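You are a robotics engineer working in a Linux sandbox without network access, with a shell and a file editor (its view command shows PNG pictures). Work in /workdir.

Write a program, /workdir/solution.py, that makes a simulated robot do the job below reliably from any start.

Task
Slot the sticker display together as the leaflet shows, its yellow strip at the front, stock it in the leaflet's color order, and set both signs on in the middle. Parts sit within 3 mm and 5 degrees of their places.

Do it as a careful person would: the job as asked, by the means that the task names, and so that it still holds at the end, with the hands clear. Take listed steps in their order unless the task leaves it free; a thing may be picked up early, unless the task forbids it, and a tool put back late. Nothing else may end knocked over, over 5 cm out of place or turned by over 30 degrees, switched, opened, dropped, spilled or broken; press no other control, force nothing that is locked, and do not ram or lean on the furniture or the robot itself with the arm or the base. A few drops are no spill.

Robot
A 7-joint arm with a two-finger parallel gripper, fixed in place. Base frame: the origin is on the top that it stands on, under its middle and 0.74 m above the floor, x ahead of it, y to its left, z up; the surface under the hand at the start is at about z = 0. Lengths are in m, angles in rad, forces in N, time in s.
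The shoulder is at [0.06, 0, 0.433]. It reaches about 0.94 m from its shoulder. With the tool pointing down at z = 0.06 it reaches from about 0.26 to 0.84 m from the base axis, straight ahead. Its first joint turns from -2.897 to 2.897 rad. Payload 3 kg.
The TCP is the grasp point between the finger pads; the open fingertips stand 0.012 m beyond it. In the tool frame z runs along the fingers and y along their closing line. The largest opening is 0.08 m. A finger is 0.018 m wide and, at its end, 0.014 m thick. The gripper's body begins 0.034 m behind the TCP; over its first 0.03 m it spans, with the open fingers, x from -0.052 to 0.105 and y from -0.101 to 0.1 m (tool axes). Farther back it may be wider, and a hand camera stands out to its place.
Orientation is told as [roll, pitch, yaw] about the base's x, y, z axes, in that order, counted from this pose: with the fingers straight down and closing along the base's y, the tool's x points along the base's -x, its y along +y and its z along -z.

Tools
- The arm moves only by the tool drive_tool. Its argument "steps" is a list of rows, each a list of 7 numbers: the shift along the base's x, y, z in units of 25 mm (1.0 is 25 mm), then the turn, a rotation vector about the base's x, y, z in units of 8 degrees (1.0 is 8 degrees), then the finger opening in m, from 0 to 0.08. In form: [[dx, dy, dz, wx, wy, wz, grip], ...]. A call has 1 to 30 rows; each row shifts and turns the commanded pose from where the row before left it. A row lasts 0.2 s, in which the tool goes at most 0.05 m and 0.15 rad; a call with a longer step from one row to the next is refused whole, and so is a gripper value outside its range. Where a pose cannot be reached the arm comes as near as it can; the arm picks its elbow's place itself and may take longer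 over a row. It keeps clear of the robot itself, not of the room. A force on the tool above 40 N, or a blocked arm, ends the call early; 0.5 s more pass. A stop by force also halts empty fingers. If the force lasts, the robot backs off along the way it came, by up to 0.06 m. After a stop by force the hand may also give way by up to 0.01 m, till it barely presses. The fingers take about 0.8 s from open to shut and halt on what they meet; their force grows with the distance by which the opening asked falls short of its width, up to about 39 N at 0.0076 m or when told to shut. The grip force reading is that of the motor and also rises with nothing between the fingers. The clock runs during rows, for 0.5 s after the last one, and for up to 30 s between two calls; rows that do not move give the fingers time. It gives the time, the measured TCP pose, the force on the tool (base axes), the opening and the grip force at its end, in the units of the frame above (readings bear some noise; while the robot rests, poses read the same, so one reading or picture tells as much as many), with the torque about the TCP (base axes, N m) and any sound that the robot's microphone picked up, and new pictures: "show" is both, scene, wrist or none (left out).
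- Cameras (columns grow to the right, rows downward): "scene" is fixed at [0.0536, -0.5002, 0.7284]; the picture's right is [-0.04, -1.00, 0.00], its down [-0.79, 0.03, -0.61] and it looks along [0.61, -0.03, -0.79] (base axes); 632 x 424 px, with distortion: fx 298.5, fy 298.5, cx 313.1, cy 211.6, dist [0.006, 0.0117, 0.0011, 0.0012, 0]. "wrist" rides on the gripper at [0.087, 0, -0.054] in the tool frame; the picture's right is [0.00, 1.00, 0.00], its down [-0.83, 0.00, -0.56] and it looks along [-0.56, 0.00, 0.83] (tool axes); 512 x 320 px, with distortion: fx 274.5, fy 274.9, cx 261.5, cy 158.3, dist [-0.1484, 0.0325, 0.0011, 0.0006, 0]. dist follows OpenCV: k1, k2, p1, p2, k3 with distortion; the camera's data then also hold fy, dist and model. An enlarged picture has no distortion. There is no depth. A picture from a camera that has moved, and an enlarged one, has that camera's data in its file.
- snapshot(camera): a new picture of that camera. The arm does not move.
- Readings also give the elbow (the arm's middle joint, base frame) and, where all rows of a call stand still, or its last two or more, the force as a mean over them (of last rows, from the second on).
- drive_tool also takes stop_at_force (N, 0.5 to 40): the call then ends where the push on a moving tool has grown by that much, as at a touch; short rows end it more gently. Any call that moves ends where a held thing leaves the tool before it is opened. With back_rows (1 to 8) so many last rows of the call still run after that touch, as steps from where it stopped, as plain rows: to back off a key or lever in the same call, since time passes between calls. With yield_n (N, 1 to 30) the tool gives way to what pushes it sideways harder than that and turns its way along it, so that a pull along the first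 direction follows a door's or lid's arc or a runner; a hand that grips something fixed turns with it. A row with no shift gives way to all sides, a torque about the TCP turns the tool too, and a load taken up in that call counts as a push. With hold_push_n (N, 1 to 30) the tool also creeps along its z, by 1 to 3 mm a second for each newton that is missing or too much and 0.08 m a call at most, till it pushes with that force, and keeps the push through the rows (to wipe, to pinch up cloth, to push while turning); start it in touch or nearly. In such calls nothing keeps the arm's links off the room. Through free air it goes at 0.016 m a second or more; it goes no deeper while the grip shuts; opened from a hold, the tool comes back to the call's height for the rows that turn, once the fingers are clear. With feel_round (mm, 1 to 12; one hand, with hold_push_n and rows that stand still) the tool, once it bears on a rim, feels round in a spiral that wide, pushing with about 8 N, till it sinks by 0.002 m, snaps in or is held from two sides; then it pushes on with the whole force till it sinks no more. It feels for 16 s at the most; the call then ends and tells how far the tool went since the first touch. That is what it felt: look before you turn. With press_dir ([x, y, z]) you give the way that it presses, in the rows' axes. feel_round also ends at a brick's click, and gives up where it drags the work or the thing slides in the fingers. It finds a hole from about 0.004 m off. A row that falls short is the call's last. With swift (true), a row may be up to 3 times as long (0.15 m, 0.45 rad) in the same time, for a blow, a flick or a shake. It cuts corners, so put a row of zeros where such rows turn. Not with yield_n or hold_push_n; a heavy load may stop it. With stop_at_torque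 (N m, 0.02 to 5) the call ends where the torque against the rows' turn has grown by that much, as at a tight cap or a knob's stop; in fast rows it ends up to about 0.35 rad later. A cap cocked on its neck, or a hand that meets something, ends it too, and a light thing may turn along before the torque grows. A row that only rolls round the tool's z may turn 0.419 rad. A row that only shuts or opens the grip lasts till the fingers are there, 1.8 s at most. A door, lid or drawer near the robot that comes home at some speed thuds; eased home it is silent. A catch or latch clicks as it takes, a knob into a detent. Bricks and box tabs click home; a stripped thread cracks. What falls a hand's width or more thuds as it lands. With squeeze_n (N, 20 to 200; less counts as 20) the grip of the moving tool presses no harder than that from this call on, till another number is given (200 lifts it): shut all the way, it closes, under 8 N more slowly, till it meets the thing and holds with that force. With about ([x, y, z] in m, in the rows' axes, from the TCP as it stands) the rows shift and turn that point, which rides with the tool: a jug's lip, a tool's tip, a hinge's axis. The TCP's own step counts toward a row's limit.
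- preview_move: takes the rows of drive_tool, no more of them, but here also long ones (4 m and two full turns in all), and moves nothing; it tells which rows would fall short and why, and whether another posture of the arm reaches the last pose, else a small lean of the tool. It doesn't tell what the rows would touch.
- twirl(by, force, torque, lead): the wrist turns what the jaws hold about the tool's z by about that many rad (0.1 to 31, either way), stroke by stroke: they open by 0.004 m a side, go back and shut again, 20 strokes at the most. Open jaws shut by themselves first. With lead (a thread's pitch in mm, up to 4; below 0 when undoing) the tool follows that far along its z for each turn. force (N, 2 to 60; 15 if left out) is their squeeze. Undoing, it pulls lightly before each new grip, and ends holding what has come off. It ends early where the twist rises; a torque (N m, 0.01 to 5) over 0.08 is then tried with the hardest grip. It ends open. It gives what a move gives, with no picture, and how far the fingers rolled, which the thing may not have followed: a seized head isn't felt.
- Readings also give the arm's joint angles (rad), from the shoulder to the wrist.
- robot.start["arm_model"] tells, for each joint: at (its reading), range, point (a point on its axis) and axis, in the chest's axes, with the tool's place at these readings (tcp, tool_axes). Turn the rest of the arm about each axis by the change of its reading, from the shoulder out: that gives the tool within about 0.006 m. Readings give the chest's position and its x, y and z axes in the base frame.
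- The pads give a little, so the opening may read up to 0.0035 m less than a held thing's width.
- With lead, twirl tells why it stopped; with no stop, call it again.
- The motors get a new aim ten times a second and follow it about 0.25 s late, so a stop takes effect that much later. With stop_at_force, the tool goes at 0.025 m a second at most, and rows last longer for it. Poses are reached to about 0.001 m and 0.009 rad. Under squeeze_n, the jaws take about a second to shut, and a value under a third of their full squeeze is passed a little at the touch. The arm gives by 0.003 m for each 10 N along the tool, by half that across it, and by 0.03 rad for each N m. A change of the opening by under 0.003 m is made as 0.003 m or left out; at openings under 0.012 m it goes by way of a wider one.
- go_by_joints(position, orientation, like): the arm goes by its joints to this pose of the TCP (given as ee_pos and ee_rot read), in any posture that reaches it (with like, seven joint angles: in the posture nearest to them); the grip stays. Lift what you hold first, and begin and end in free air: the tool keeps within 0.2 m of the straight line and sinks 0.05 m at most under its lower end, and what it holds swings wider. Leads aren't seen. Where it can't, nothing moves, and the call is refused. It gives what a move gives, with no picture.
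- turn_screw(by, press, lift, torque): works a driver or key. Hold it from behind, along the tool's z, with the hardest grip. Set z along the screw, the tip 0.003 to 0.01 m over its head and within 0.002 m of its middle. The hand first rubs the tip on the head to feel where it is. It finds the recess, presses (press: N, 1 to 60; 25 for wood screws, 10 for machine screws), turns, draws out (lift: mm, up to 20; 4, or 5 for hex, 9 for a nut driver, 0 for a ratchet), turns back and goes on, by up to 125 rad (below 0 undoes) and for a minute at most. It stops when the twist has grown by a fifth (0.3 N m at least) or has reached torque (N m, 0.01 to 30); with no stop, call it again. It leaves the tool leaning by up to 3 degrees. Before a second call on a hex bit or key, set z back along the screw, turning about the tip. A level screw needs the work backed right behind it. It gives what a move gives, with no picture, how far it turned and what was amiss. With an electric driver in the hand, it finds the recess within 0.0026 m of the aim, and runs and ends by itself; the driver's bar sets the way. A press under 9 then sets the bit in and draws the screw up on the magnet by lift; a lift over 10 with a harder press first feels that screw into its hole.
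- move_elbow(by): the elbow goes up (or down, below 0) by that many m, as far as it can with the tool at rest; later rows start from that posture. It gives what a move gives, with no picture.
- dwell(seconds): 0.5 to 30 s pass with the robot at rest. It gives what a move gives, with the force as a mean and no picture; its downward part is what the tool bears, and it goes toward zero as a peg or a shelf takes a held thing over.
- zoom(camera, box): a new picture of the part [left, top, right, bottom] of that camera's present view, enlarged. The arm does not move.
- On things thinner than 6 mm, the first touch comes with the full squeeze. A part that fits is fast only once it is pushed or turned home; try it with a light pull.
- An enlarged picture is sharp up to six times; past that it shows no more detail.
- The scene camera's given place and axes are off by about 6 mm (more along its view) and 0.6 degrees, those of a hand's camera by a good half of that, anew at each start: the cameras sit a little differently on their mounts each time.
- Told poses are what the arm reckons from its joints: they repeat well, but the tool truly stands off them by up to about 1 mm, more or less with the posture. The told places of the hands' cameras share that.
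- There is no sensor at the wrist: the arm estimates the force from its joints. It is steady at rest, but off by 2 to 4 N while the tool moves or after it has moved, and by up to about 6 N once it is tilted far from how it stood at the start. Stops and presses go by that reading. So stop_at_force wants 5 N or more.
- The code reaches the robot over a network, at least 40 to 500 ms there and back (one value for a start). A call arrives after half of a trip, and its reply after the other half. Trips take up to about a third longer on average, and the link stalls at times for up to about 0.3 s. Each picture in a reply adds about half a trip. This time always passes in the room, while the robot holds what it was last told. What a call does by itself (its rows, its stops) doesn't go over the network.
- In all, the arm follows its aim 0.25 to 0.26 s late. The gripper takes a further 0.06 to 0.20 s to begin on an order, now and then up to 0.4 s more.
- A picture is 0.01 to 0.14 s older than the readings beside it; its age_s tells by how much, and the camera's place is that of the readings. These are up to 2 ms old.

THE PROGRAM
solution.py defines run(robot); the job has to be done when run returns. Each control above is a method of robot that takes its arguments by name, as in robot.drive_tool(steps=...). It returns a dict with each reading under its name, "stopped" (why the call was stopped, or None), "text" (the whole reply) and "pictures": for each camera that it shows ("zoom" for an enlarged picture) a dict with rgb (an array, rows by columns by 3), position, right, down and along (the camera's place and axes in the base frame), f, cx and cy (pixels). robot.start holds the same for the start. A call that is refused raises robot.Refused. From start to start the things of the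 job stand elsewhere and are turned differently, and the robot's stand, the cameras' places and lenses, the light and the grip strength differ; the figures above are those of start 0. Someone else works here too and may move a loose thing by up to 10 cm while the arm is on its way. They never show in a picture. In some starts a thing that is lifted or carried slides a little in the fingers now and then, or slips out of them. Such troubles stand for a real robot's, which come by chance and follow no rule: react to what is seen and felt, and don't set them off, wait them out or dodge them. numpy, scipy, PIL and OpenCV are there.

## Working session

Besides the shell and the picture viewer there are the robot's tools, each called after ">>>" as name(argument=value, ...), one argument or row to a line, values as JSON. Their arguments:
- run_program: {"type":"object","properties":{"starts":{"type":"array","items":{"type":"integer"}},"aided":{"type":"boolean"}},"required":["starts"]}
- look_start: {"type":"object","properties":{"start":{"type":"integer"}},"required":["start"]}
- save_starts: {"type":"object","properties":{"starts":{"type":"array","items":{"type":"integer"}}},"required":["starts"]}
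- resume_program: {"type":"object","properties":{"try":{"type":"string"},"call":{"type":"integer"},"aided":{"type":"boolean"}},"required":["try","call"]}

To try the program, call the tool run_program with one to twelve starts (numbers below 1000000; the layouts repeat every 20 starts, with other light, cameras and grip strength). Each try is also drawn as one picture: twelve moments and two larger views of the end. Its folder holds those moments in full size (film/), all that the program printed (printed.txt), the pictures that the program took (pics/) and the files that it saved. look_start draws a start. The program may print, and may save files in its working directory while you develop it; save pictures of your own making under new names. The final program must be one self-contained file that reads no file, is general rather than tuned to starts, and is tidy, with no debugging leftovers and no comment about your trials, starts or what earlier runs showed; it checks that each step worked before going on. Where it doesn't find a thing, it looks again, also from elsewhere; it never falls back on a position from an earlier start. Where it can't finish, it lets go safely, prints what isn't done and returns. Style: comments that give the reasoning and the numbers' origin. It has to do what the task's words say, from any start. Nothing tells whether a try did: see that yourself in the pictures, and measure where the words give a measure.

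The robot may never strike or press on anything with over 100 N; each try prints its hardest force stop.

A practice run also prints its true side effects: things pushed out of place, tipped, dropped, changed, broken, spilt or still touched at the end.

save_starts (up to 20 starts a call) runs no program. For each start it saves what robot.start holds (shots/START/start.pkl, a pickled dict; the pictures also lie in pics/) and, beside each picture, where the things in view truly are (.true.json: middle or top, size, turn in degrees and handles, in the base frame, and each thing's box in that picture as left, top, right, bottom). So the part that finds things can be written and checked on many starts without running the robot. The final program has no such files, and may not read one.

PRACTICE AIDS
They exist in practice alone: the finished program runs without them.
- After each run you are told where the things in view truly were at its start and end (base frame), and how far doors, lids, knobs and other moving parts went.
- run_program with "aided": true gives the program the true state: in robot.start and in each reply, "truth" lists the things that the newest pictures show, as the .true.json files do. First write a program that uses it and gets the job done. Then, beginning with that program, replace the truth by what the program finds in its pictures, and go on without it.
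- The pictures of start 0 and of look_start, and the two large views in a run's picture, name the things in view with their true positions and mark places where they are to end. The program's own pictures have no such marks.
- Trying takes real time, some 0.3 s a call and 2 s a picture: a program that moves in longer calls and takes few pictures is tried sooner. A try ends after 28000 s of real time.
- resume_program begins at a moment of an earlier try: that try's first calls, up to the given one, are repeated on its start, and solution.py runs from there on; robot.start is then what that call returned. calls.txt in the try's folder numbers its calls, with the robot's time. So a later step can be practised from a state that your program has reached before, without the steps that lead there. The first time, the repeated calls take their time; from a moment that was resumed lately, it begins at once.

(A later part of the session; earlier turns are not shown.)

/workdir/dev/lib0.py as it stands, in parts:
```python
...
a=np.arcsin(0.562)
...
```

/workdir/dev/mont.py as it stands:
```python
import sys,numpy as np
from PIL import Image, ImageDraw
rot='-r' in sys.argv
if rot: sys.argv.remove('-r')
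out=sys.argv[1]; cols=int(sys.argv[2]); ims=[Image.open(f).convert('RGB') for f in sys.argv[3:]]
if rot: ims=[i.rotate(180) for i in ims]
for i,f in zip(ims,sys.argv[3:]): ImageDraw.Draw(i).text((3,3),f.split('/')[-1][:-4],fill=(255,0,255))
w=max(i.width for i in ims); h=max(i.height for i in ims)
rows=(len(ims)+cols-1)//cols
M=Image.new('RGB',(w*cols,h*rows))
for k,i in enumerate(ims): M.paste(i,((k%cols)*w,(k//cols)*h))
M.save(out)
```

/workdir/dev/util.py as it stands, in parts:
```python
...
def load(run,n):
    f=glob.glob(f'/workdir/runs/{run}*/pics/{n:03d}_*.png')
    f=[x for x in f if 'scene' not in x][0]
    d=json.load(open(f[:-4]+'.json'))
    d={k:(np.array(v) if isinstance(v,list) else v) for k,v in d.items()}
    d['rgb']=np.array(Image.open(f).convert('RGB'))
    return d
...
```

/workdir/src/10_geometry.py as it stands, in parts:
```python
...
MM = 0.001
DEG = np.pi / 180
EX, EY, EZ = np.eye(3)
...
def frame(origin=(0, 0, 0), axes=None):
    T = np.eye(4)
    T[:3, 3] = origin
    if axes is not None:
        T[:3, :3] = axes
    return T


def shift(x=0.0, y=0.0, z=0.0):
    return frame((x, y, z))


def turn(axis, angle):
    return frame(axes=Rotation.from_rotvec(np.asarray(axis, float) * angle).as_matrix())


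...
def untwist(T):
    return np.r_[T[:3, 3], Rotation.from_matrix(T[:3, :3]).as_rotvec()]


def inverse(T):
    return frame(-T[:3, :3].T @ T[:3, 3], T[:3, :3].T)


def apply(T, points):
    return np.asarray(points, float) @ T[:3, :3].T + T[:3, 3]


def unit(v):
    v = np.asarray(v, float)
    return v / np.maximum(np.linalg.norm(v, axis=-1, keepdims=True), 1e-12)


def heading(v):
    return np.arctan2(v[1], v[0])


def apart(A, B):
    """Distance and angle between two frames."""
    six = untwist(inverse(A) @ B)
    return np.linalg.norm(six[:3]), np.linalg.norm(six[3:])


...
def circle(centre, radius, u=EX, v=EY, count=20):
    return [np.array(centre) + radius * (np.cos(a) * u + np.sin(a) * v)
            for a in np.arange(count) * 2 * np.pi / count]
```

>>> run_program(
  starts=[0],
)

```text
start 0: the program ran to its end; ended at 168 s after 131 calls; force stops 0; side effects: none; picture: runs/008_start0/film.png
truly, at the start (base frame, m): low step middle [0.301, -0.219, 0.021], turned -133.0 degrees; high step middle [0.262, -0.191, 0.033], turned 45.0 degrees; stepped side middle [0.38, -0.112, 0.06], turned 45.0 degrees; stepped side middle [0.426, -0.066, 0.06], turned 45.0 degrees; slotted rail middle [0.463, -0.393, 0.02], turned 45.0 degrees; slotted rail middle [0.424, -0.354, 0.02], turned 45.0 degrees; slotted rail middle [0.385, -0.315, 0.02], turned 45.0 degrees; back panel middle [0.346, -0.276, 0.032], turned 45.0 degrees; red sticker box middle [0.717, 0.03, 0.041], turned 77.0 degrees; orange sticker box middle [0.675, -0.158, 0.041], turned 10.0 degrees; yellow sticker box middle [0.878, 0.017, 0.041], turned -80.0 degrees; green sticker box middle [0.583, -0.278, 0.041], turned -61.0 degrees; teal sticker box middle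 [0.865, 0.087, 0.041], turned 26.0 degrees; blue sticker box middle [0.774, -0.063, 0.041], turned -106.0 degrees; purple sticker box middle [0.803, -0.107, 0.041], turned 30.0 degrees; pink sticker box middle [0.643, 0.208, 0.041], turned 85.0 degrees
truly, at the end (base frame, m): low step middle [0.301, -0.219, 0.021], turned -133.0 degrees; high step middle [0.262, -0.191, 0.033], turned 45.0 degrees; stepped side middle [0.38, -0.112, 0.06], turned 45.0 degrees; stepped side middle [0.426, -0.066, 0.06], turned 45.0 degrees; slotted rail middle [0.463, -0.393, 0.02], turned 45.0 degrees; slotted rail middle [0.424, -0.354, 0.02], turned 45.0 degrees; slotted rail middle [0.385, -0.315, 0.02], turned 45.0 degrees; back panel middle [0.346, -0.276, 0.032], turned 45.0 degrees; red sticker box middle [0.717, 0.03, 0.041], turned 77.0 degrees; orange sticker box middle [0.675, -0.158, 0.041], turned 10.0 degrees; yellow sticker box middle [0.878, 0.017, 0.041], turned -80.0 degrees; green sticker box middle [0.583, -0.278, 0.041], turned -61.0 degrees; teal sticker box middle [0.865, 0.087, 0.041], turned 26.0 degrees; blue sticker box middle [0.774, -0.063, 0.041], turned -106.0 degrees; purple sticker box middle [0.803, -0.107, 0.041], turned 30.0 degrees; pink sticker box middle [0.643, 0.208, 0.041], turned 85.0 degrees
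```

```bash
cd /workdir; cat > /tmp/a.py <<'EOF'
import pickle,numpy as np,glob,cv2
from scipy.spatial.transform import Rotation as Rot
L=pickle.load(open(glob.glob('/workdir/runs/008*/log.pkl')[0],'rb'))
np.set_printoptions(suppress=True,linewidth=200)
im=np.full((500,1500,3),255,np.uint8)
for tag in ('pos','rot','big','bigrot'):
    S=[l for l in L if l[0]==tag]
    E=np.array([np.r_[l[3]-l[1],Rot.from_matrix(l[4]@l[2].T).as_rotvec()] for l in S])*1000
    print(tag,E.mean(0).round(2),E.std(0).round(2),np.ptp(E,axis=0).round(1))
    if tag=='pos':
        P=np.array([l[3] for l in S])*1000; P-=P.mean(0)
        for p in P: cv2.circle(im,(int(250+p[0]*80),int(250-p[1]*80)),4,(0,0,0),-1)
        print(np.sort(P[:,2]).round(1))
    if tag=='rot':
        P=np.array([Rot.from_matrix(l[4]@S[0][4].T).as_rotvec() for l in S])*1000; P-=P.mean(0)
        for p in P: cv2.circle(im,(int(750+p[0]*10),int(250-p[1]*10)),4,(0,0,0),-1);cv2.circle(im,(int(1250+p[0]*10),int(250-p[2]*10)),4,(0,0,0),-1)
    if tag.startswith('big'): print(E[:8].round(1))
cv2.imwrite('/workdir/v/a.png',im[::2,::2])
EOF
python3 /tmp/a.py
```

```text
pos [-0.01 -0.1   0.48  1.35  2.42 -2.  ] [0.26 0.26 0.33 0.12 0.37 0.  ] [1.  1.3 1.2 0.6 1.9 0. ]
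[-2.2 -2.2 -1.9 -1.7 -1.7 -1.7 -1.6 -1.6 -1.5 -1.5 -1.4 -1.4 -1.4 -1.2 -1.1 -1.1 -0.7 -0.7 -0.7 -0.6 -0.5 -0.5 -0.3 -0.1  0.   0.2  0.2  0.4  0.5  0.5  0.6  0.7  0.7  0.7  0.9  0.9  0.9  0.9  1.
  1.2  1.3  1.4  1.6  1.7  1.7  1.8  1.8  2.1  2.2  2.3]
rot [ 0.2   0.1   0.55 -0.64  0.9   0.12] [0.24 0.17 0.23 2.47 2.5  2.46] [ 1.4  0.6  1.  10.1  8.8  9.8]
big [-0.41  0.08  1.33  2.07  0.56  0.55] [0.46 0.43 0.64 0.68 0.21 0.  ] [1.5 1.5 2.4 1.9 0.6 0. ]
[[-0.2  0.4  0.1  1.8  0.5  0.5]
 [-0.1  0.1  0.5  1.8  0.5  0.5]
 [-0.1  0.   0.4  3.7  1.1  0.6]
 [ 0.4  0.1  1.3  1.8  0.5  0.5]
 [ 0.  -0.   1.1  1.8  0.5  0.5]
 [ 0.2 -0.1  0.8  1.8  0.5  0.5]
 [-0.6  0.4  0.6  1.8  0.5  0.5]
 [-0.7  0.4  0.9  1.8  0.5  0.5]]
bigrot [-0.16  0.2   2.17  1.47 -0.09 -2.21] [0.24 0.23 0.26 2.43 2.53 1.86] [ 1.2  0.9  1.   9.8 10.1  8.5]
[[-0.4  0.2  2.3 -3.3 -0.4 -2.2]
 [-0.2 -0.1  2.  -0.3  2.7 -4.6]
 [-0.   0.3  2.5  0.  -0.6 -0.2]
 [-0.2  0.4  2.6 -1.3  1.5  3.7]
 [-0.4  0.2  2.2  3.7  2.1 -1.1]
 [ 0.1  0.2  2.5  5.3 -1.7 -1.8]
 [-0.1 -0.   2.2  1.6  2.1 -3.6]
 [-0.3  0.4  2.2  2.2 -1.5 -4.7]]
```

View /workdir/v/a.png

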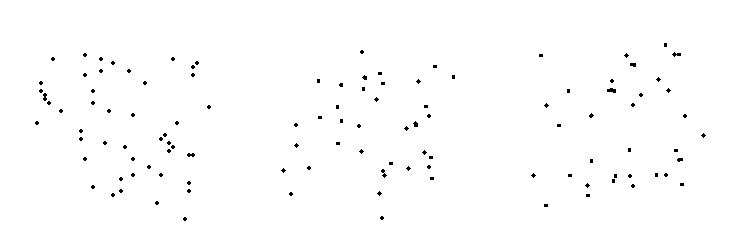

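```bash
cd /workdir; cat > src/40_arm.py <<'EOF'


# ----------------------------------------------------------------------------
# The arm
# ----------------------------------------------------------------------------

DOWN = np.diag([-1.0, 1.0, -1.0])     # the tool's axes where ee_rot reads zero
ROW_SHIFT, ROW_TURN = 0.025, 8 * DEG  # the units of a row of drive_tool
TIP = 0.012                           # the fingertips stand this far beyond the TCP
OPEN = 0.08


class Trouble(Exception):
    """A step did not work; the message says what was seen or felt."""


def hand_blocks(gap):
    """The hand as blocks (low and high corner, tool frame), measured in side views of it."""
    inner = gap / 2 / MM
    finger = [((-9, inner, -7), (9, inner + 14.5, 12)),         # pad and tip
              ((-10, inner + 4, -14), (10, inner + 20, -7)),    # the slant above it
              ((-11, inner + 8, -34), (11, inner + 27, -14))]
    blocks = finger + [((x0, -y1, z0), (x1, -y0, z1)) for (x0, y0, z0), (x1, y1, z1) in finger]
    blocks += [((-24, -102, -60), (24, 102, -34)),              # body
               ((-33, -104, -130), (33, 104, -60)),
               ((-53, -45, -93), (-26, 45, -55)),               # housing behind it
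               ((69, -14, -91), (106, 14, -54)),                # camera
               ((30, -7, -106), (80, 7, -70)),                  # its stalk
               ((-60, -60, -280), (60, 60, -105))]              # wrist
    return np.array(blocks, float) * MM


def tilt_and_yaw(T):
    """Splits a tool pose into a lean from the vertical (rotation vector) and a turn about it."""
    axis = np.cross(-EZ, T[:3, 2])
    lean = unit(axis) * np.arccos(np.clip(-T[2, 2], -1, 1))
    upright = Rotation.from_rotvec(-lean).as_matrix() @ T[:3, :3] @ DOWN
    return lean, heading(upright[:, 0])


def tool_pose(position, lean=(0, 0, 0), yaw=0.0):
    return frame(position, Rotation.from_rotvec(lean).as_matrix() @ turn(EZ, yaw)[:3, :3] @ DOWN)


class Kinematics:
    """The chain that robot.start describes. It only sorts out poses that the arm can't take."""

    def __init__(self, start):
        model, chest = start["arm_model"], np.array(start["chest position"])
        self.at = np.array(model["at"])
        self.low, self.high = np.array(model["range"]).T
        self.points = np.array(model["point"]) + chest
        self.axes = unit(model["axis"])
        self.tool = frame(model["tcp"] + chest, Rotation.from_matrix(np.transpose(model["tool_axes"])).as_matrix())
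        self.shoulder = self.points[1]

    def forward(self, joints):
        """Tool poses, and each joint's point and axis, for rows of joint angles."""
        R, t = np.tile(np.eye(3), (len(joints), 1, 1)), np.zeros((len(joints), 3))
        points, axes = [], []
        for i, (point, axis) in enumerate(zip(self.points, self.axes)):
            points.append(R @ point + t)
            axes.append(R @ axis)
            R = R @ Rotation.from_rotvec(np.outer(joints[:, i] - self.at[i], axis)).as_matrix()
            t = points[-1] - R @ point
        tools = np.tile(np.eye(4), (len(joints), 1, 1))
        tools[:, :3, :3], tools[:, :3, 3] = R @ self.tool[:3, :3], R @ self.tool[:3, 3] + t
        return tools, np.stack(points, 1), np.stack(axes, 1)

    def wrist_turn(self, T):
        """The last joint's angle for this pose, roughly; it has no wrap inside its range."""
        middle = (self.low[6] + self.high[6]) / 2
        angle = heading(T[:3, 3] - self.shoulder) - tilt_and_yaw(T)[1]
        return middle + (angle - middle + np.pi) % (2 * np.pi) - np.pi

    def solve(self, poses, spare=0.06):
        """Joint angles with the elbow up, and whether each pose is reached, spare rad off the stops."""
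        poses = np.array(poses)
        joints = np.array([[heading(T[:3, 3] - self.shoulder), 0.5, 0, 1.9, 0, 0.7, self.wrist_turn(T)]
                           for T in poses])
        low, high = self.low + spare, self.high - spare
        low[3] = 0.5    # the arm is straight at 0.47: beyond that the elbow would snap through
        for k in range(40):
            tools, points, axes = self.forward(joints)
            spin = Rotation.from_matrix(poses[:, :3, :3] @ tools[:, :3, :3].transpose(0, 2, 1)).as_rotvec()
            error = np.c_[poses[:, :3, 3] - tools[:, :3, 3], 0.2 * spin]
            reached = np.linalg.norm(error, axis=1) < 0.001
            if reached.all():
                break
            J = np.concatenate([np.cross(axes, tools[:, None, :3, 3] - points), 0.2 * axes], 2)
            ease = np.where((joints <= low) | (joints >= high), 0.2, 1.0) * [1, 1, 0.3, 1, 0.6, 1, 1]
            J = J * ease[:, :, None]
            damped = J.transpose(0, 2, 1) @ J + (2e-3 if k < 8 else 5e-5) * np.eye(6)
            step = ease * (J @ np.linalg.solve(damped, error[:, :, None]))[:, :, 0]
            step *= np.minimum(1, 0.4 / np.maximum(abs(step).max(1, keepdims=True), 1e-9))
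            joints = np.clip(joints + step, low, high)
        return joints, reached

    def swing(self, A, B, step=0.03):
        """Poses on the way from A to B, turning the way that keeps the last joint in its range."""
        ends = [np.r_[T[:3, 3], tilt_and_yaw(T)[0], self.wrist_turn(T)] for T in (A, B)]
        change = ends[1] - ends[0]
        count = 1 + int(max(np.linalg.norm(change[:3]), 0.25 * np.linalg.norm(change[3:])) / step)
        return [tool_pose(e[:3], e[3:6], heading(e[:3] - self.shoulder) - e[6])
                for e in np.linspace(*ends, count + 1)[1:]]


class Arm:
    """Moves in the base frame, on top of drive_tool's relative rows."""

    def __init__(self, robot):
        self.robot = robot
        self.reading = robot.start
        self.chain = Kinematics(robot.start)
        self.grip = OPEN

    @property
    def pose(self):
        r = self.reading
        return frame(r["ee_pos"], Rotation.from_euler("xyz", r["ee_rot"]).as_matrix() @ DOWN)

    @property
    def gap(self):
        return self.reading["finger_gap"]

    @property
    def force(self):
        return np.array(self.reading.get("mean force", self.reading["contact_force"]))

    def rows(self, path, pace, spin):
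        rows, last = [], self.pose
        for T in path:
            move = T[:3, 3] - last[:3, 3]
            rotation = Rotation.from_matrix(T[:3, :3] @ last[:3, :3].T).as_rotvec()
            count = 1 + int(max(np.linalg.norm(move) / pace, np.linalg.norm(rotation) / spin))
            rows += [[*(move / count / ROW_SHIFT), *(rotation / count / ROW_TURN), self.grip]] * count
            last = T
        return [[float(x) for x in row] for row in rows]

    def follow(self, path, pace=0.045, spin=0.14, **options):
        """Goes through these poses at so many m and rad a row. Returns why it stopped, or None."""
        rows = self.rows(path, pace, spin)
        for first in range(0, len(rows), 30):
            self.reading = self.robot.drive_tool(steps=rows[first:first + 30], **options)
            if self.reading["stopped"]:
                return self.reading["stopped"]
        return None

    def rest(self, rows=1, **options):
        self.reading = self.robot.drive_tool(steps=[[0.0] * 6 + [self.grip]] * rows, **options)

    def set_grip(self, opening, **options):
        self.grip = float(np.clip(opening, 0, OPEN))
        self.rest(**options)
EOF
cat > dev/ex1.py <<'EOF'
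import pickle
def run(robot):
    A=Arm(robot); w=robot.start['pictures']['wrist']
    cam=inverse(A.pose)@frame(w['position'],np.stack([w['right'],w['down'],w['along']],1))
    th={t['name']:t for t in robot.start['truth']}
    bp=th['back panel']; yaw=np.round(bp['yaw']/45)*45*DEG
    B=frame(bp['centre'])@turn(EZ,yaw)@shift(0.25,-0.045,-0.005)
    def look(target,dist,az,el):
        al=np.array([np.cos(az)*np.cos(el),np.sin(az)*np.cos(el),-np.sin(el)]); right=np.array([-np.sin(az),np.cos(az),0])
        C=frame(target,np.stack([right,np.cross(al,right),al],1))@turn(EX,-8*DEG)@shift(0,0,-dist)
        return C@inverse(cam)
    out={'B':B,'cam':cam,'views':[],'truth':[robot.start['truth']],'start':robot.start}
    p=A.pose.copy(); p[2,3]=max(p[2,3],0.34); A.follow([p])
    for (u,v),d,az,el,box in (((0,0),0.46,0,75,[0,0,512,320]),((-0.24,0.03),0.40,60,80,[64,0,448,240]),((-0.12,0.05),0.40,90,65,[64,0,448,240]),((0.0,0.28),0.46,90,52,[64,0,448,240]),
                          ((0.14,0.03),0.40,90,75,[64,0,448,240]),((0.26,0.03),0.42,0,62,[64,0,448,240]),((0.26,0.03),0.38,170,88,[64,0,448,240]),((0.2,0.03),0.42,60,68,[64,0,448,240])):
        T=look(apply(B,(u,v,0)),d,yaw+az*DEG,el*DEG)
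        path=A.chain.swing(A.pose,T); q,ok=A.chain.solve(path)
        if not ok.all(): print('skip',u,v,az,ok.astype(int)); continue
        st=A.follow(path); e=apart(A.pose,T)
        if st or e[0]>0.004 or e[1]>0.02: print(u,v,az,st,np.round(e,3),np.round(q[-1],2),A.reading['joint angles'])
        z=robot.zoom(camera='wrist',box=box); out['views'].append(z['pictures']['zoom']); out['truth'].append(z.get('truth'))
    pickle.dump(out,open('survey.pkl','wb'))
EOF
cat src/10_geometry.py src/40_arm.py dev/ex1.py > solution.py; python3 - <<'EOF'
import pickle,time
exec(open('/workdir/solution.py').read())
for s in (0,2,7):
    d=pickle.load(open(f'/workdir/shots/{s}/start.pkl','rb'))
    class R: start=d
    A=Arm(R); w=d['pictures']['wrist']
    print(np.round(untwist(inverse(A.pose)@frame(w['position'],np.stack([w['right'],w['down'],w['along']],1))),4))
t=time.time()
for z in (0.01,0.07):
  for tilt in (0,15,25,35,45,55):
    rs=np.arange(0.2,0.98,0.005)
    q,ok=A.chain.solve([tool_pose((r,0,z),(0,-tilt*DEG,0),np.pi*0.98) for r in rs]); print(z,tilt,rs[ok].min().round(3),rs[ok].max().round(3),ok.sum(),q[ok][-1].round(2))
print(time.time()-t)
EOF
```

```text
[ 8.6100e-02 -4.0000e-04 -5.3600e-02 -4.6720e-01 -4.6550e-01  1.5194e+00]
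[ 8.6300e-02 -2.0000e-04 -5.3200e-02 -4.6900e-01 -4.6730e-01  1.5214e+00]
[ 8.6200e-02  5.0000e-04 -5.3600e-02 -4.6710e-01 -4.6790e-01  1.5203e+00]
0.01 0 0.315 0.83 104 [-0.    1.51 -0.    0.68 -0.    0.96 -3.08]
0.01 15 0.475 0.87 80 [-0.    1.55 -0.    0.69 -0.    0.65 -3.08]
0.01 25 0.585 0.89 62 [-0.    1.61 -0.    0.64 -0.    0.45 -3.08]
0.01 35 0.69 0.9 43 [-0.    1.66 -0.    0.63 -0.    0.23 -3.08]
0.01 45 0.78 0.895 24 [-0.    1.66 -0.    0.75 -0.   -0.05 -3.08]
0.01 55 0.84 0.875 8 [-0.    1.65 -0.    0.88 -0.   -0.35 -3.08]
0.07 0 0.32 0.85 107 [-0.    1.51 -0.    0.5  -0.    1.12 -3.08]
0.07 15 0.435 0.89 92 [-0.    1.47 -0.    0.66 -0.    0.75 -3.08]
0.07 25 0.555 0.91 72 [-0.    1.5  -0.    0.68 -0.    0.52 -3.08]
0.07 35 0.67 0.925 52 [-0.    1.57 -0.    0.63 -0.    0.33 -3.08]
0.07 45 0.77 0.93 33 [-0.    1.64 -0.    0.6   0.    0.12 -3.08]
0.07 55 0.845 0.92 16 [-0.    1.64 -0.    0.71 -0.   -0.17 -3.08]
0.4432988166809082
```

>>> run_program(
  starts=[2,15],
  aided=true,
)

```text
start 2: the program ran to its end; ended at 31 s after 17 calls; force stops 0; side effects: none; picture: runs/009_start2/film.png
truly, at the start (base frame, m): low step middle [0.25, -0.18, 0.021], turned 0.0 degrees; high step middle [0.25, -0.12, 0.033], turned 0.0 degrees; stepped side middle [0.39, -0.148, 0.06], turned 0.0 degrees; stepped side middle [0.455, -0.148, 0.06], turned 0.0 degrees; slotted rail middle [0.25, -0.405, 0.02], turned 0.0 degrees; slotted rail middle [0.25, -0.35, 0.02], turned 0.0 degrees; slotted rail middle [0.25, -0.295, 0.02], turned 0.0 degrees; back panel middle [0.25, -0.24, 0.032], turned 0.0 degrees; red sticker box middle [0.464, -0.398, 0.041], turned 173.0 degrees; orange sticker box middle [0.763, -0.307, 0.041], turned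 38.0 degrees; yellow sticker box middle [0.637, -0.438, 0.041], turned 118.0 degrees; green sticker box middle [0.544, -0.411, 0.041], turned 168.0 degrees; teal sticker box middle [0.863, -0.188, 0.041], turned 152.0 degrees; blue sticker box middle [0.674, -0.37, 0.041], turned -143.0 degrees; purple sticker box middle [0.495, -0.129, 0.041], turned 161.0 degrees; pink sticker box middle [0.73, -0.183, 0.041], turned -18.0 degrees
truly, at the end (base frame, m): low step middle [0.25, -0.18, 0.021], turned 0.0 degrees; high step middle [0.25, -0.12, 0.033], turned 0.0 degrees; stepped side middle [0.39, -0.148, 0.06], turned 0.0 degrees; stepped side middle [0.455, -0.148, 0.06], turned 0.0 degrees; slotted rail middle [0.25, -0.405, 0.02], turned 0.0 degrees; slotted rail middle [0.25, -0.35, 0.02], turned 0.0 degrees; slotted rail middle [0.25, -0.295, 0.02], turned 0.0 degrees; back panel middle [0.25, -0.24, 0.032], turned 0.0 degrees; red sticker box middle [0.464, -0.398, 0.041], turned 173.0 degrees; orange sticker box middle [0.763, -0.307, 0.041], turned 38.0 degrees; yellow sticker box middle [0.637, -0.438, 0.041], turned 118.0 degrees; green sticker box middle [0.544, -0.411, 0.041], turned 168.0 degrees; teal sticker box middle [0.863, -0.188, 0.041], turned 152.0 degrees; blue sticker box middle [0.674, -0.37, 0.041], turned -143.0 degrees; purple sticker box middle [0.495, -0.129, 0.041], turned 161.0 degrees; pink sticker box middle [0.73, -0.183, 0.041], turned -18.0 degrees

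start 15: the program ran to its end; ended at 25 s after 15 calls; force stops 0; side effects: none; picture: runs/009_start15/film.png
truly, at the start (base frame, m): low step middle [0.269, 0.085, 0.021], turned 45.0 degrees; high step middle [0.226, 0.127, 0.033], turned 45.0 degrees; stepped side middle [0.345, 0.206, 0.06], turned 45.0 degrees; stepped side middle [0.391, 0.252, 0.06], turned 45.0 degrees; slotted rail middle [0.428, -0.074, 0.02], turned 45.0 degrees; slotted rail middle [0.389, -0.035, 0.02], turned 45.0 degrees; slotted rail middle [0.35, 0.003, 0.02], turned 45.0 degrees; back panel middle [0.311, 0.042, 0.032], turned 45.0 degrees; red sticker box middle [0.585, 0.355, 0.041], turned -14.0 degrees; orange sticker box middle [0.677, 0.148, 0.041], turned 97.0 degrees; yellow sticker box middle [0.675, 0.537, 0.041], turned -43.0 degrees; green sticker box middle [0.82, 0.281, 0.041], turned 57.0 degrees; teal sticker box middle [0.512, 0.42, 0.041], turned 32.0 degrees; blue sticker box middle [0.682, 0.247, 0.041], turned 155.0 degrees; purple sticker box middle [0.62, 0.121, 0.041], turned -40.0 degrees; pink sticker box middle [0.743, 0.416, 0.041], turned 148.0 degrees
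truly, at the end (base frame, m): low step middle [0.269, 0.085, 0.021], turned 45.0 degrees; high step middle [0.226, 0.127, 0.033], turned 45.0 degrees; stepped side middle [0.345, 0.206, 0.06], turned 45.0 degrees; stepped side middle [0.391, 0.252, 0.06], turned 45.0 degrees; slotted rail middle [0.428, -0.074, 0.02], turned 45.0 degrees; slotted rail middle [0.389, -0.035, 0.02], turned 45.0 degrees; slotted rail middle [0.35, 0.003, 0.02], turned 45.0 degrees; back panel middle [0.311, 0.042, 0.032], turned 45.0 degrees; red sticker box middle [0.585, 0.355, 0.041], turned -14.0 degrees; orange sticker box middle [0.677, 0.148, 0.041], turned 97.0 degrees; yellow sticker box middle [0.675, 0.537, 0.041], turned -43.0 degrees; green sticker box middle [0.82, 0.281, 0.041], turned 57.0 degrees; teal sticker box middle [0.512, 0.42, 0.041], turned 32.0 degrees; blue sticker box middle [0.682, 0.247, 0.041], turned 155.0 degrees; purple sticker box middle [0.62, 0.121, 0.041], turned -40.0 degrees; pink sticker box middle [0.743, 0.416, 0.041], turned 148.0 degrees
skip -0.24 0.03 60 [1 1 1 1 1 1 1 1 1 1 0 0]
```

```bash
cd /workdir; python3 dev/mont.py -r v/a.png 4 runs/009_start2/pics/*zoom*.png runs/009_start15/pics/*zoom*.png; cat runs/009_start2/pics/*zoom.true.json | head -c 0; python3 -c "
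import pickle
d=pickle.load(open('runs/009_start2/survey.pkl','rb'))
for t in d['truth']: print([x['name'][:6] for x in t] if t else t)
for t in d['truth']:
  for x in t or []:
    if 'box' not in x['name'] and x['name'] not in ('low step','high step','stepped side','slotted rail','back panel'): print(x)
"
```

```text
['low st', 'high s', 'steppe', 'steppe', 'slotte', 'slotte', 'slotte', 'back p', 'red st', 'orange', 'yellow', 'green ', 'teal s', 'blue s', 'purple', 'pink s']
['low st', 'high s', 'steppe', 'steppe', 'slotte', 'slotte', 'slotte', 'back p', 'red st', 'orange', 'yellow', 'green ', 'teal s', 'blue s', 'purple', 'pink s']
['low st', 'high s', 'steppe', 'steppe', 'slotte', 'slotte', 'slotte', 'back p', 'red st', 'orange', 'yellow', 'green ', 'teal s', 'blue s', 'purple', 'pink s']
['low st', 'high s', 'steppe', 'steppe', 'slotte', 'slotte', 'slotte', 'back p', 'red st', 'orange', 'yellow', 'green ', 'teal s', 'blue s', 'purple', 'pink s']
['low st', 'high s', 'steppe', 'steppe', 'slotte', 'slotte', 'slotte', 'back p', 'red st', 'orange', 'yellow', 'green ', 'teal s', 'blue s', 'purple', 'pink s']
['low st', 'high s', 'steppe', 'steppe', 'slotte', 'slotte', 'slotte', 'back p', 'red st', 'orange', 'yellow', 'green ', 'teal s', 'blue s', 'purple', 'pink s']
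['low st', 'high s', 'steppe', 'steppe', 'slotte', 'slotte', 'slotte', 'back p', 'red st', 'orange', 'yellow', 'green ', 'teal s', 'blue s', 'purple', 'pink s']
['low st', 'high s', 'steppe', 'steppe', 'slotte', 'slotte', 'slotte', 'back p', 'red st', 'orange', 'yellow', 'green ', 'teal s', 'blue s', 'purple', 'pink s']
['low st', 'high s', 'steppe', 'steppe', 'slotte', 'slotte', 'slotte', 'back p', 'red st', 'orange', 'yellow', 'green ', 'teal s', 'blue s', 'purple', 'pink s']
cat: 'runs/009_start2/pics/*zoom.true.json': No such file or directory
```

View /workdir/v/a.png

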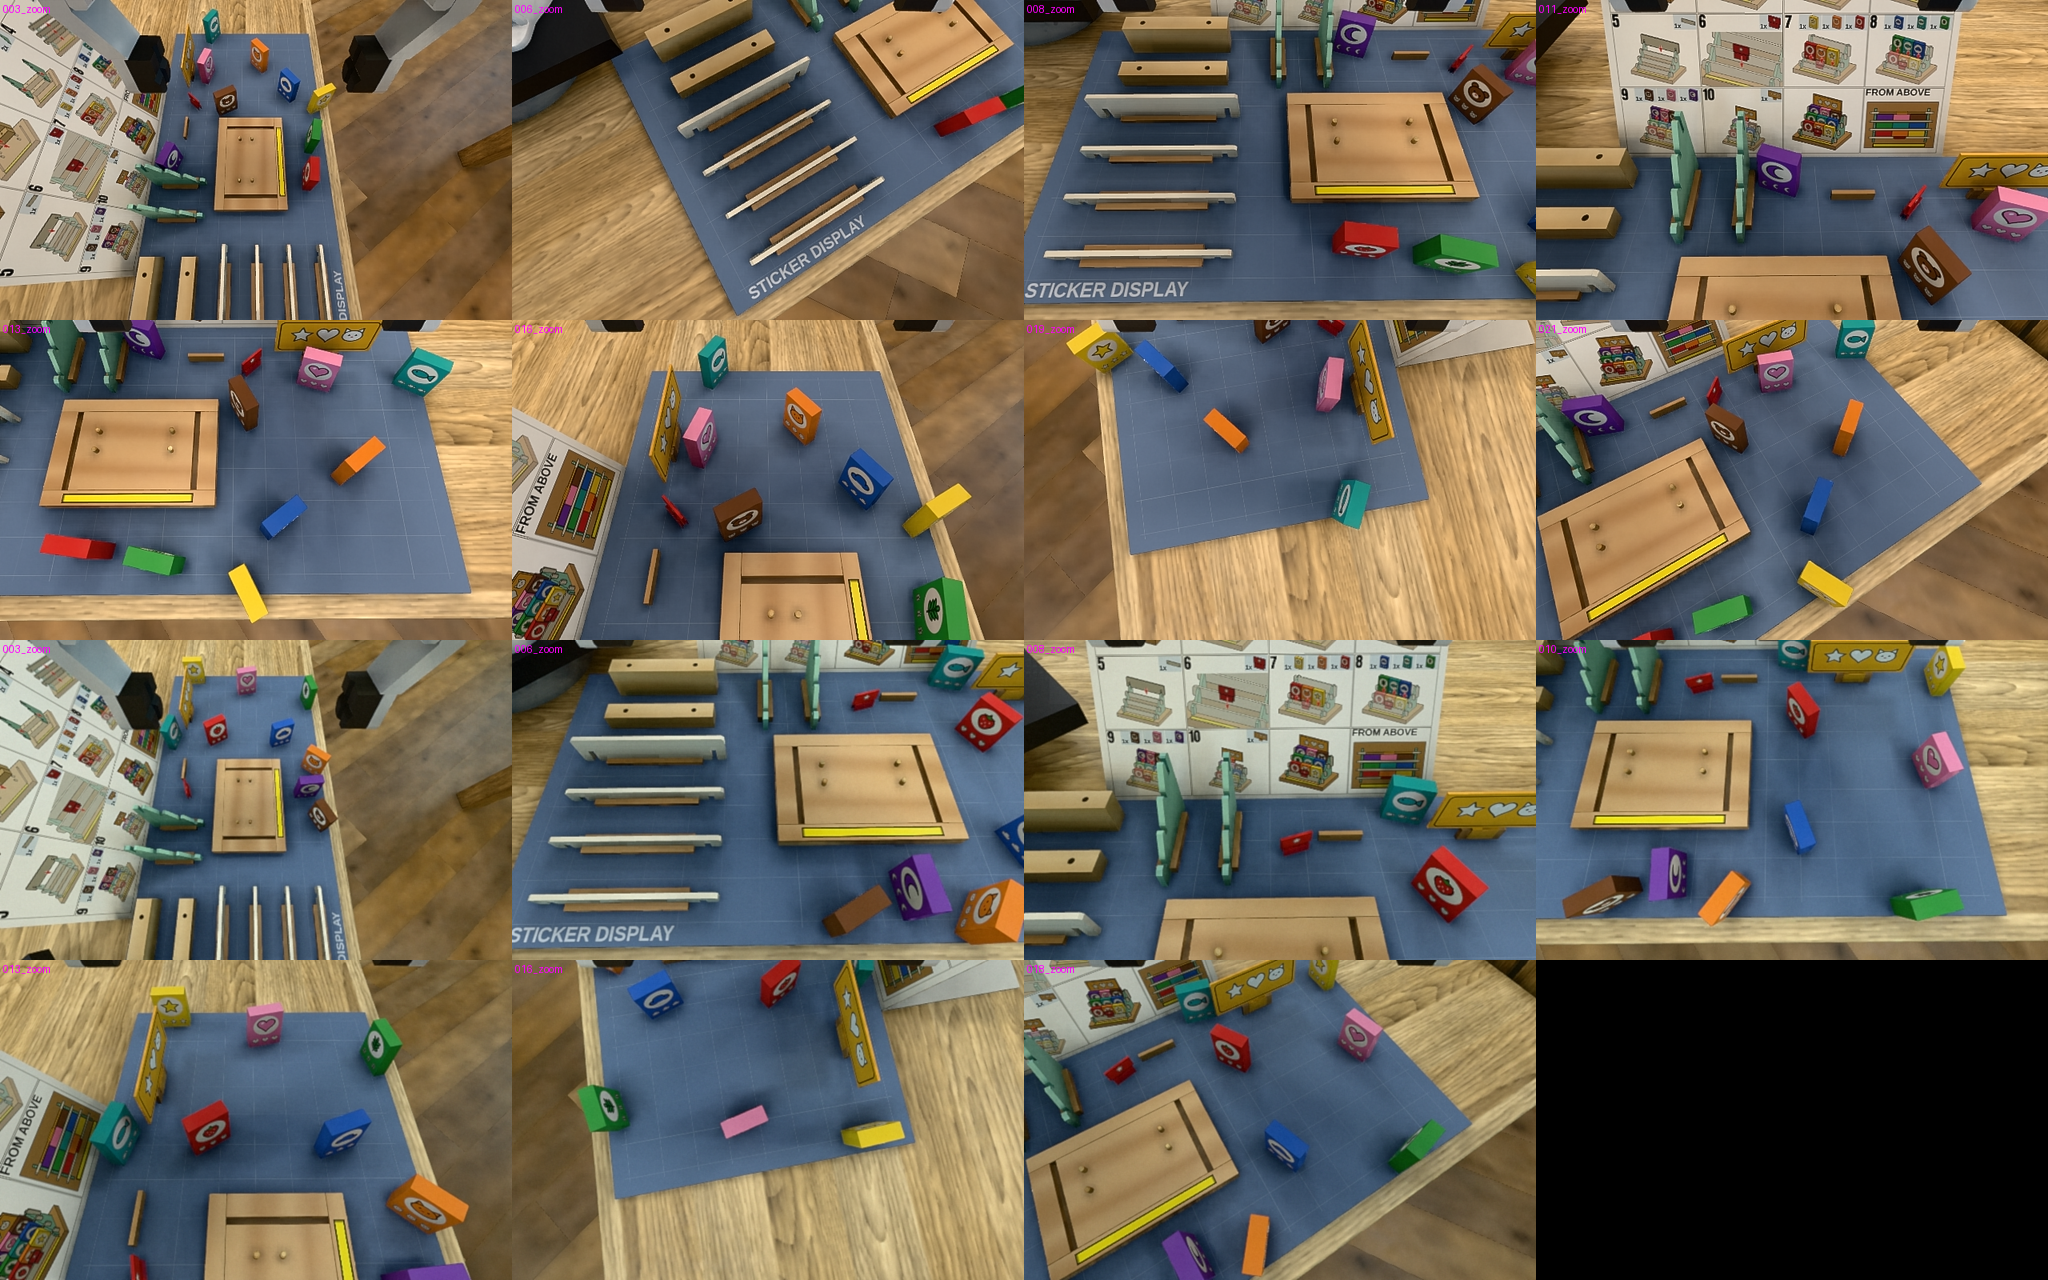

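```bash
cd /workdir; python3 - <<'EOF'
s=open('dev/ex1.py').read()
s=s.replace("    pickle.dump(out,","""    def shot(P,d,az,el,half):
        T=look(apply(B,P),d,yaw+az*DEG,el*DEG)
        path=A.chain.swing(A.pose,T); q,ok=A.chain.solve(path)
        if not ok.all(): print('skip',P,az); return
        A.follow(path); h=half/d*274
        z=robot.zoom(camera='wrist',box=[int(x) for x in (261-h,120-h*.625,261+h,120+h*.625)]); out['close'].append(z['pictures']['zoom'])
    out['close']=[]
    shot((0.05,0.235,0.02),0.36,90,50,0.07)
    if abs(B[1,3]-0.187)<0.02:
        for az,el in ((90,38),(30,45),(130,48),(0,55)): shot((0.02,0.137,0.0),0.26,az,el,0.042)
        for az,el in ((90,35),(60,40),(10,50),(170,62)):
            shot((0.225,0.16,0.02),0.26,az,el,0.09); shot((0.225,0.16,0.0),0.26,az,el,0.042)
        for az,el in ((90,50),(0,56),(-90,70),(180,70)): shot((0,0,0),0.26,az,el,0.125)
    pickle.dump(out,""")
open('dev/ex1.py','w').write(s)
EOF
cat src/10_geometry.py src/40_arm.py dev/ex1.py > solution.py
```

```text
(no output)
```

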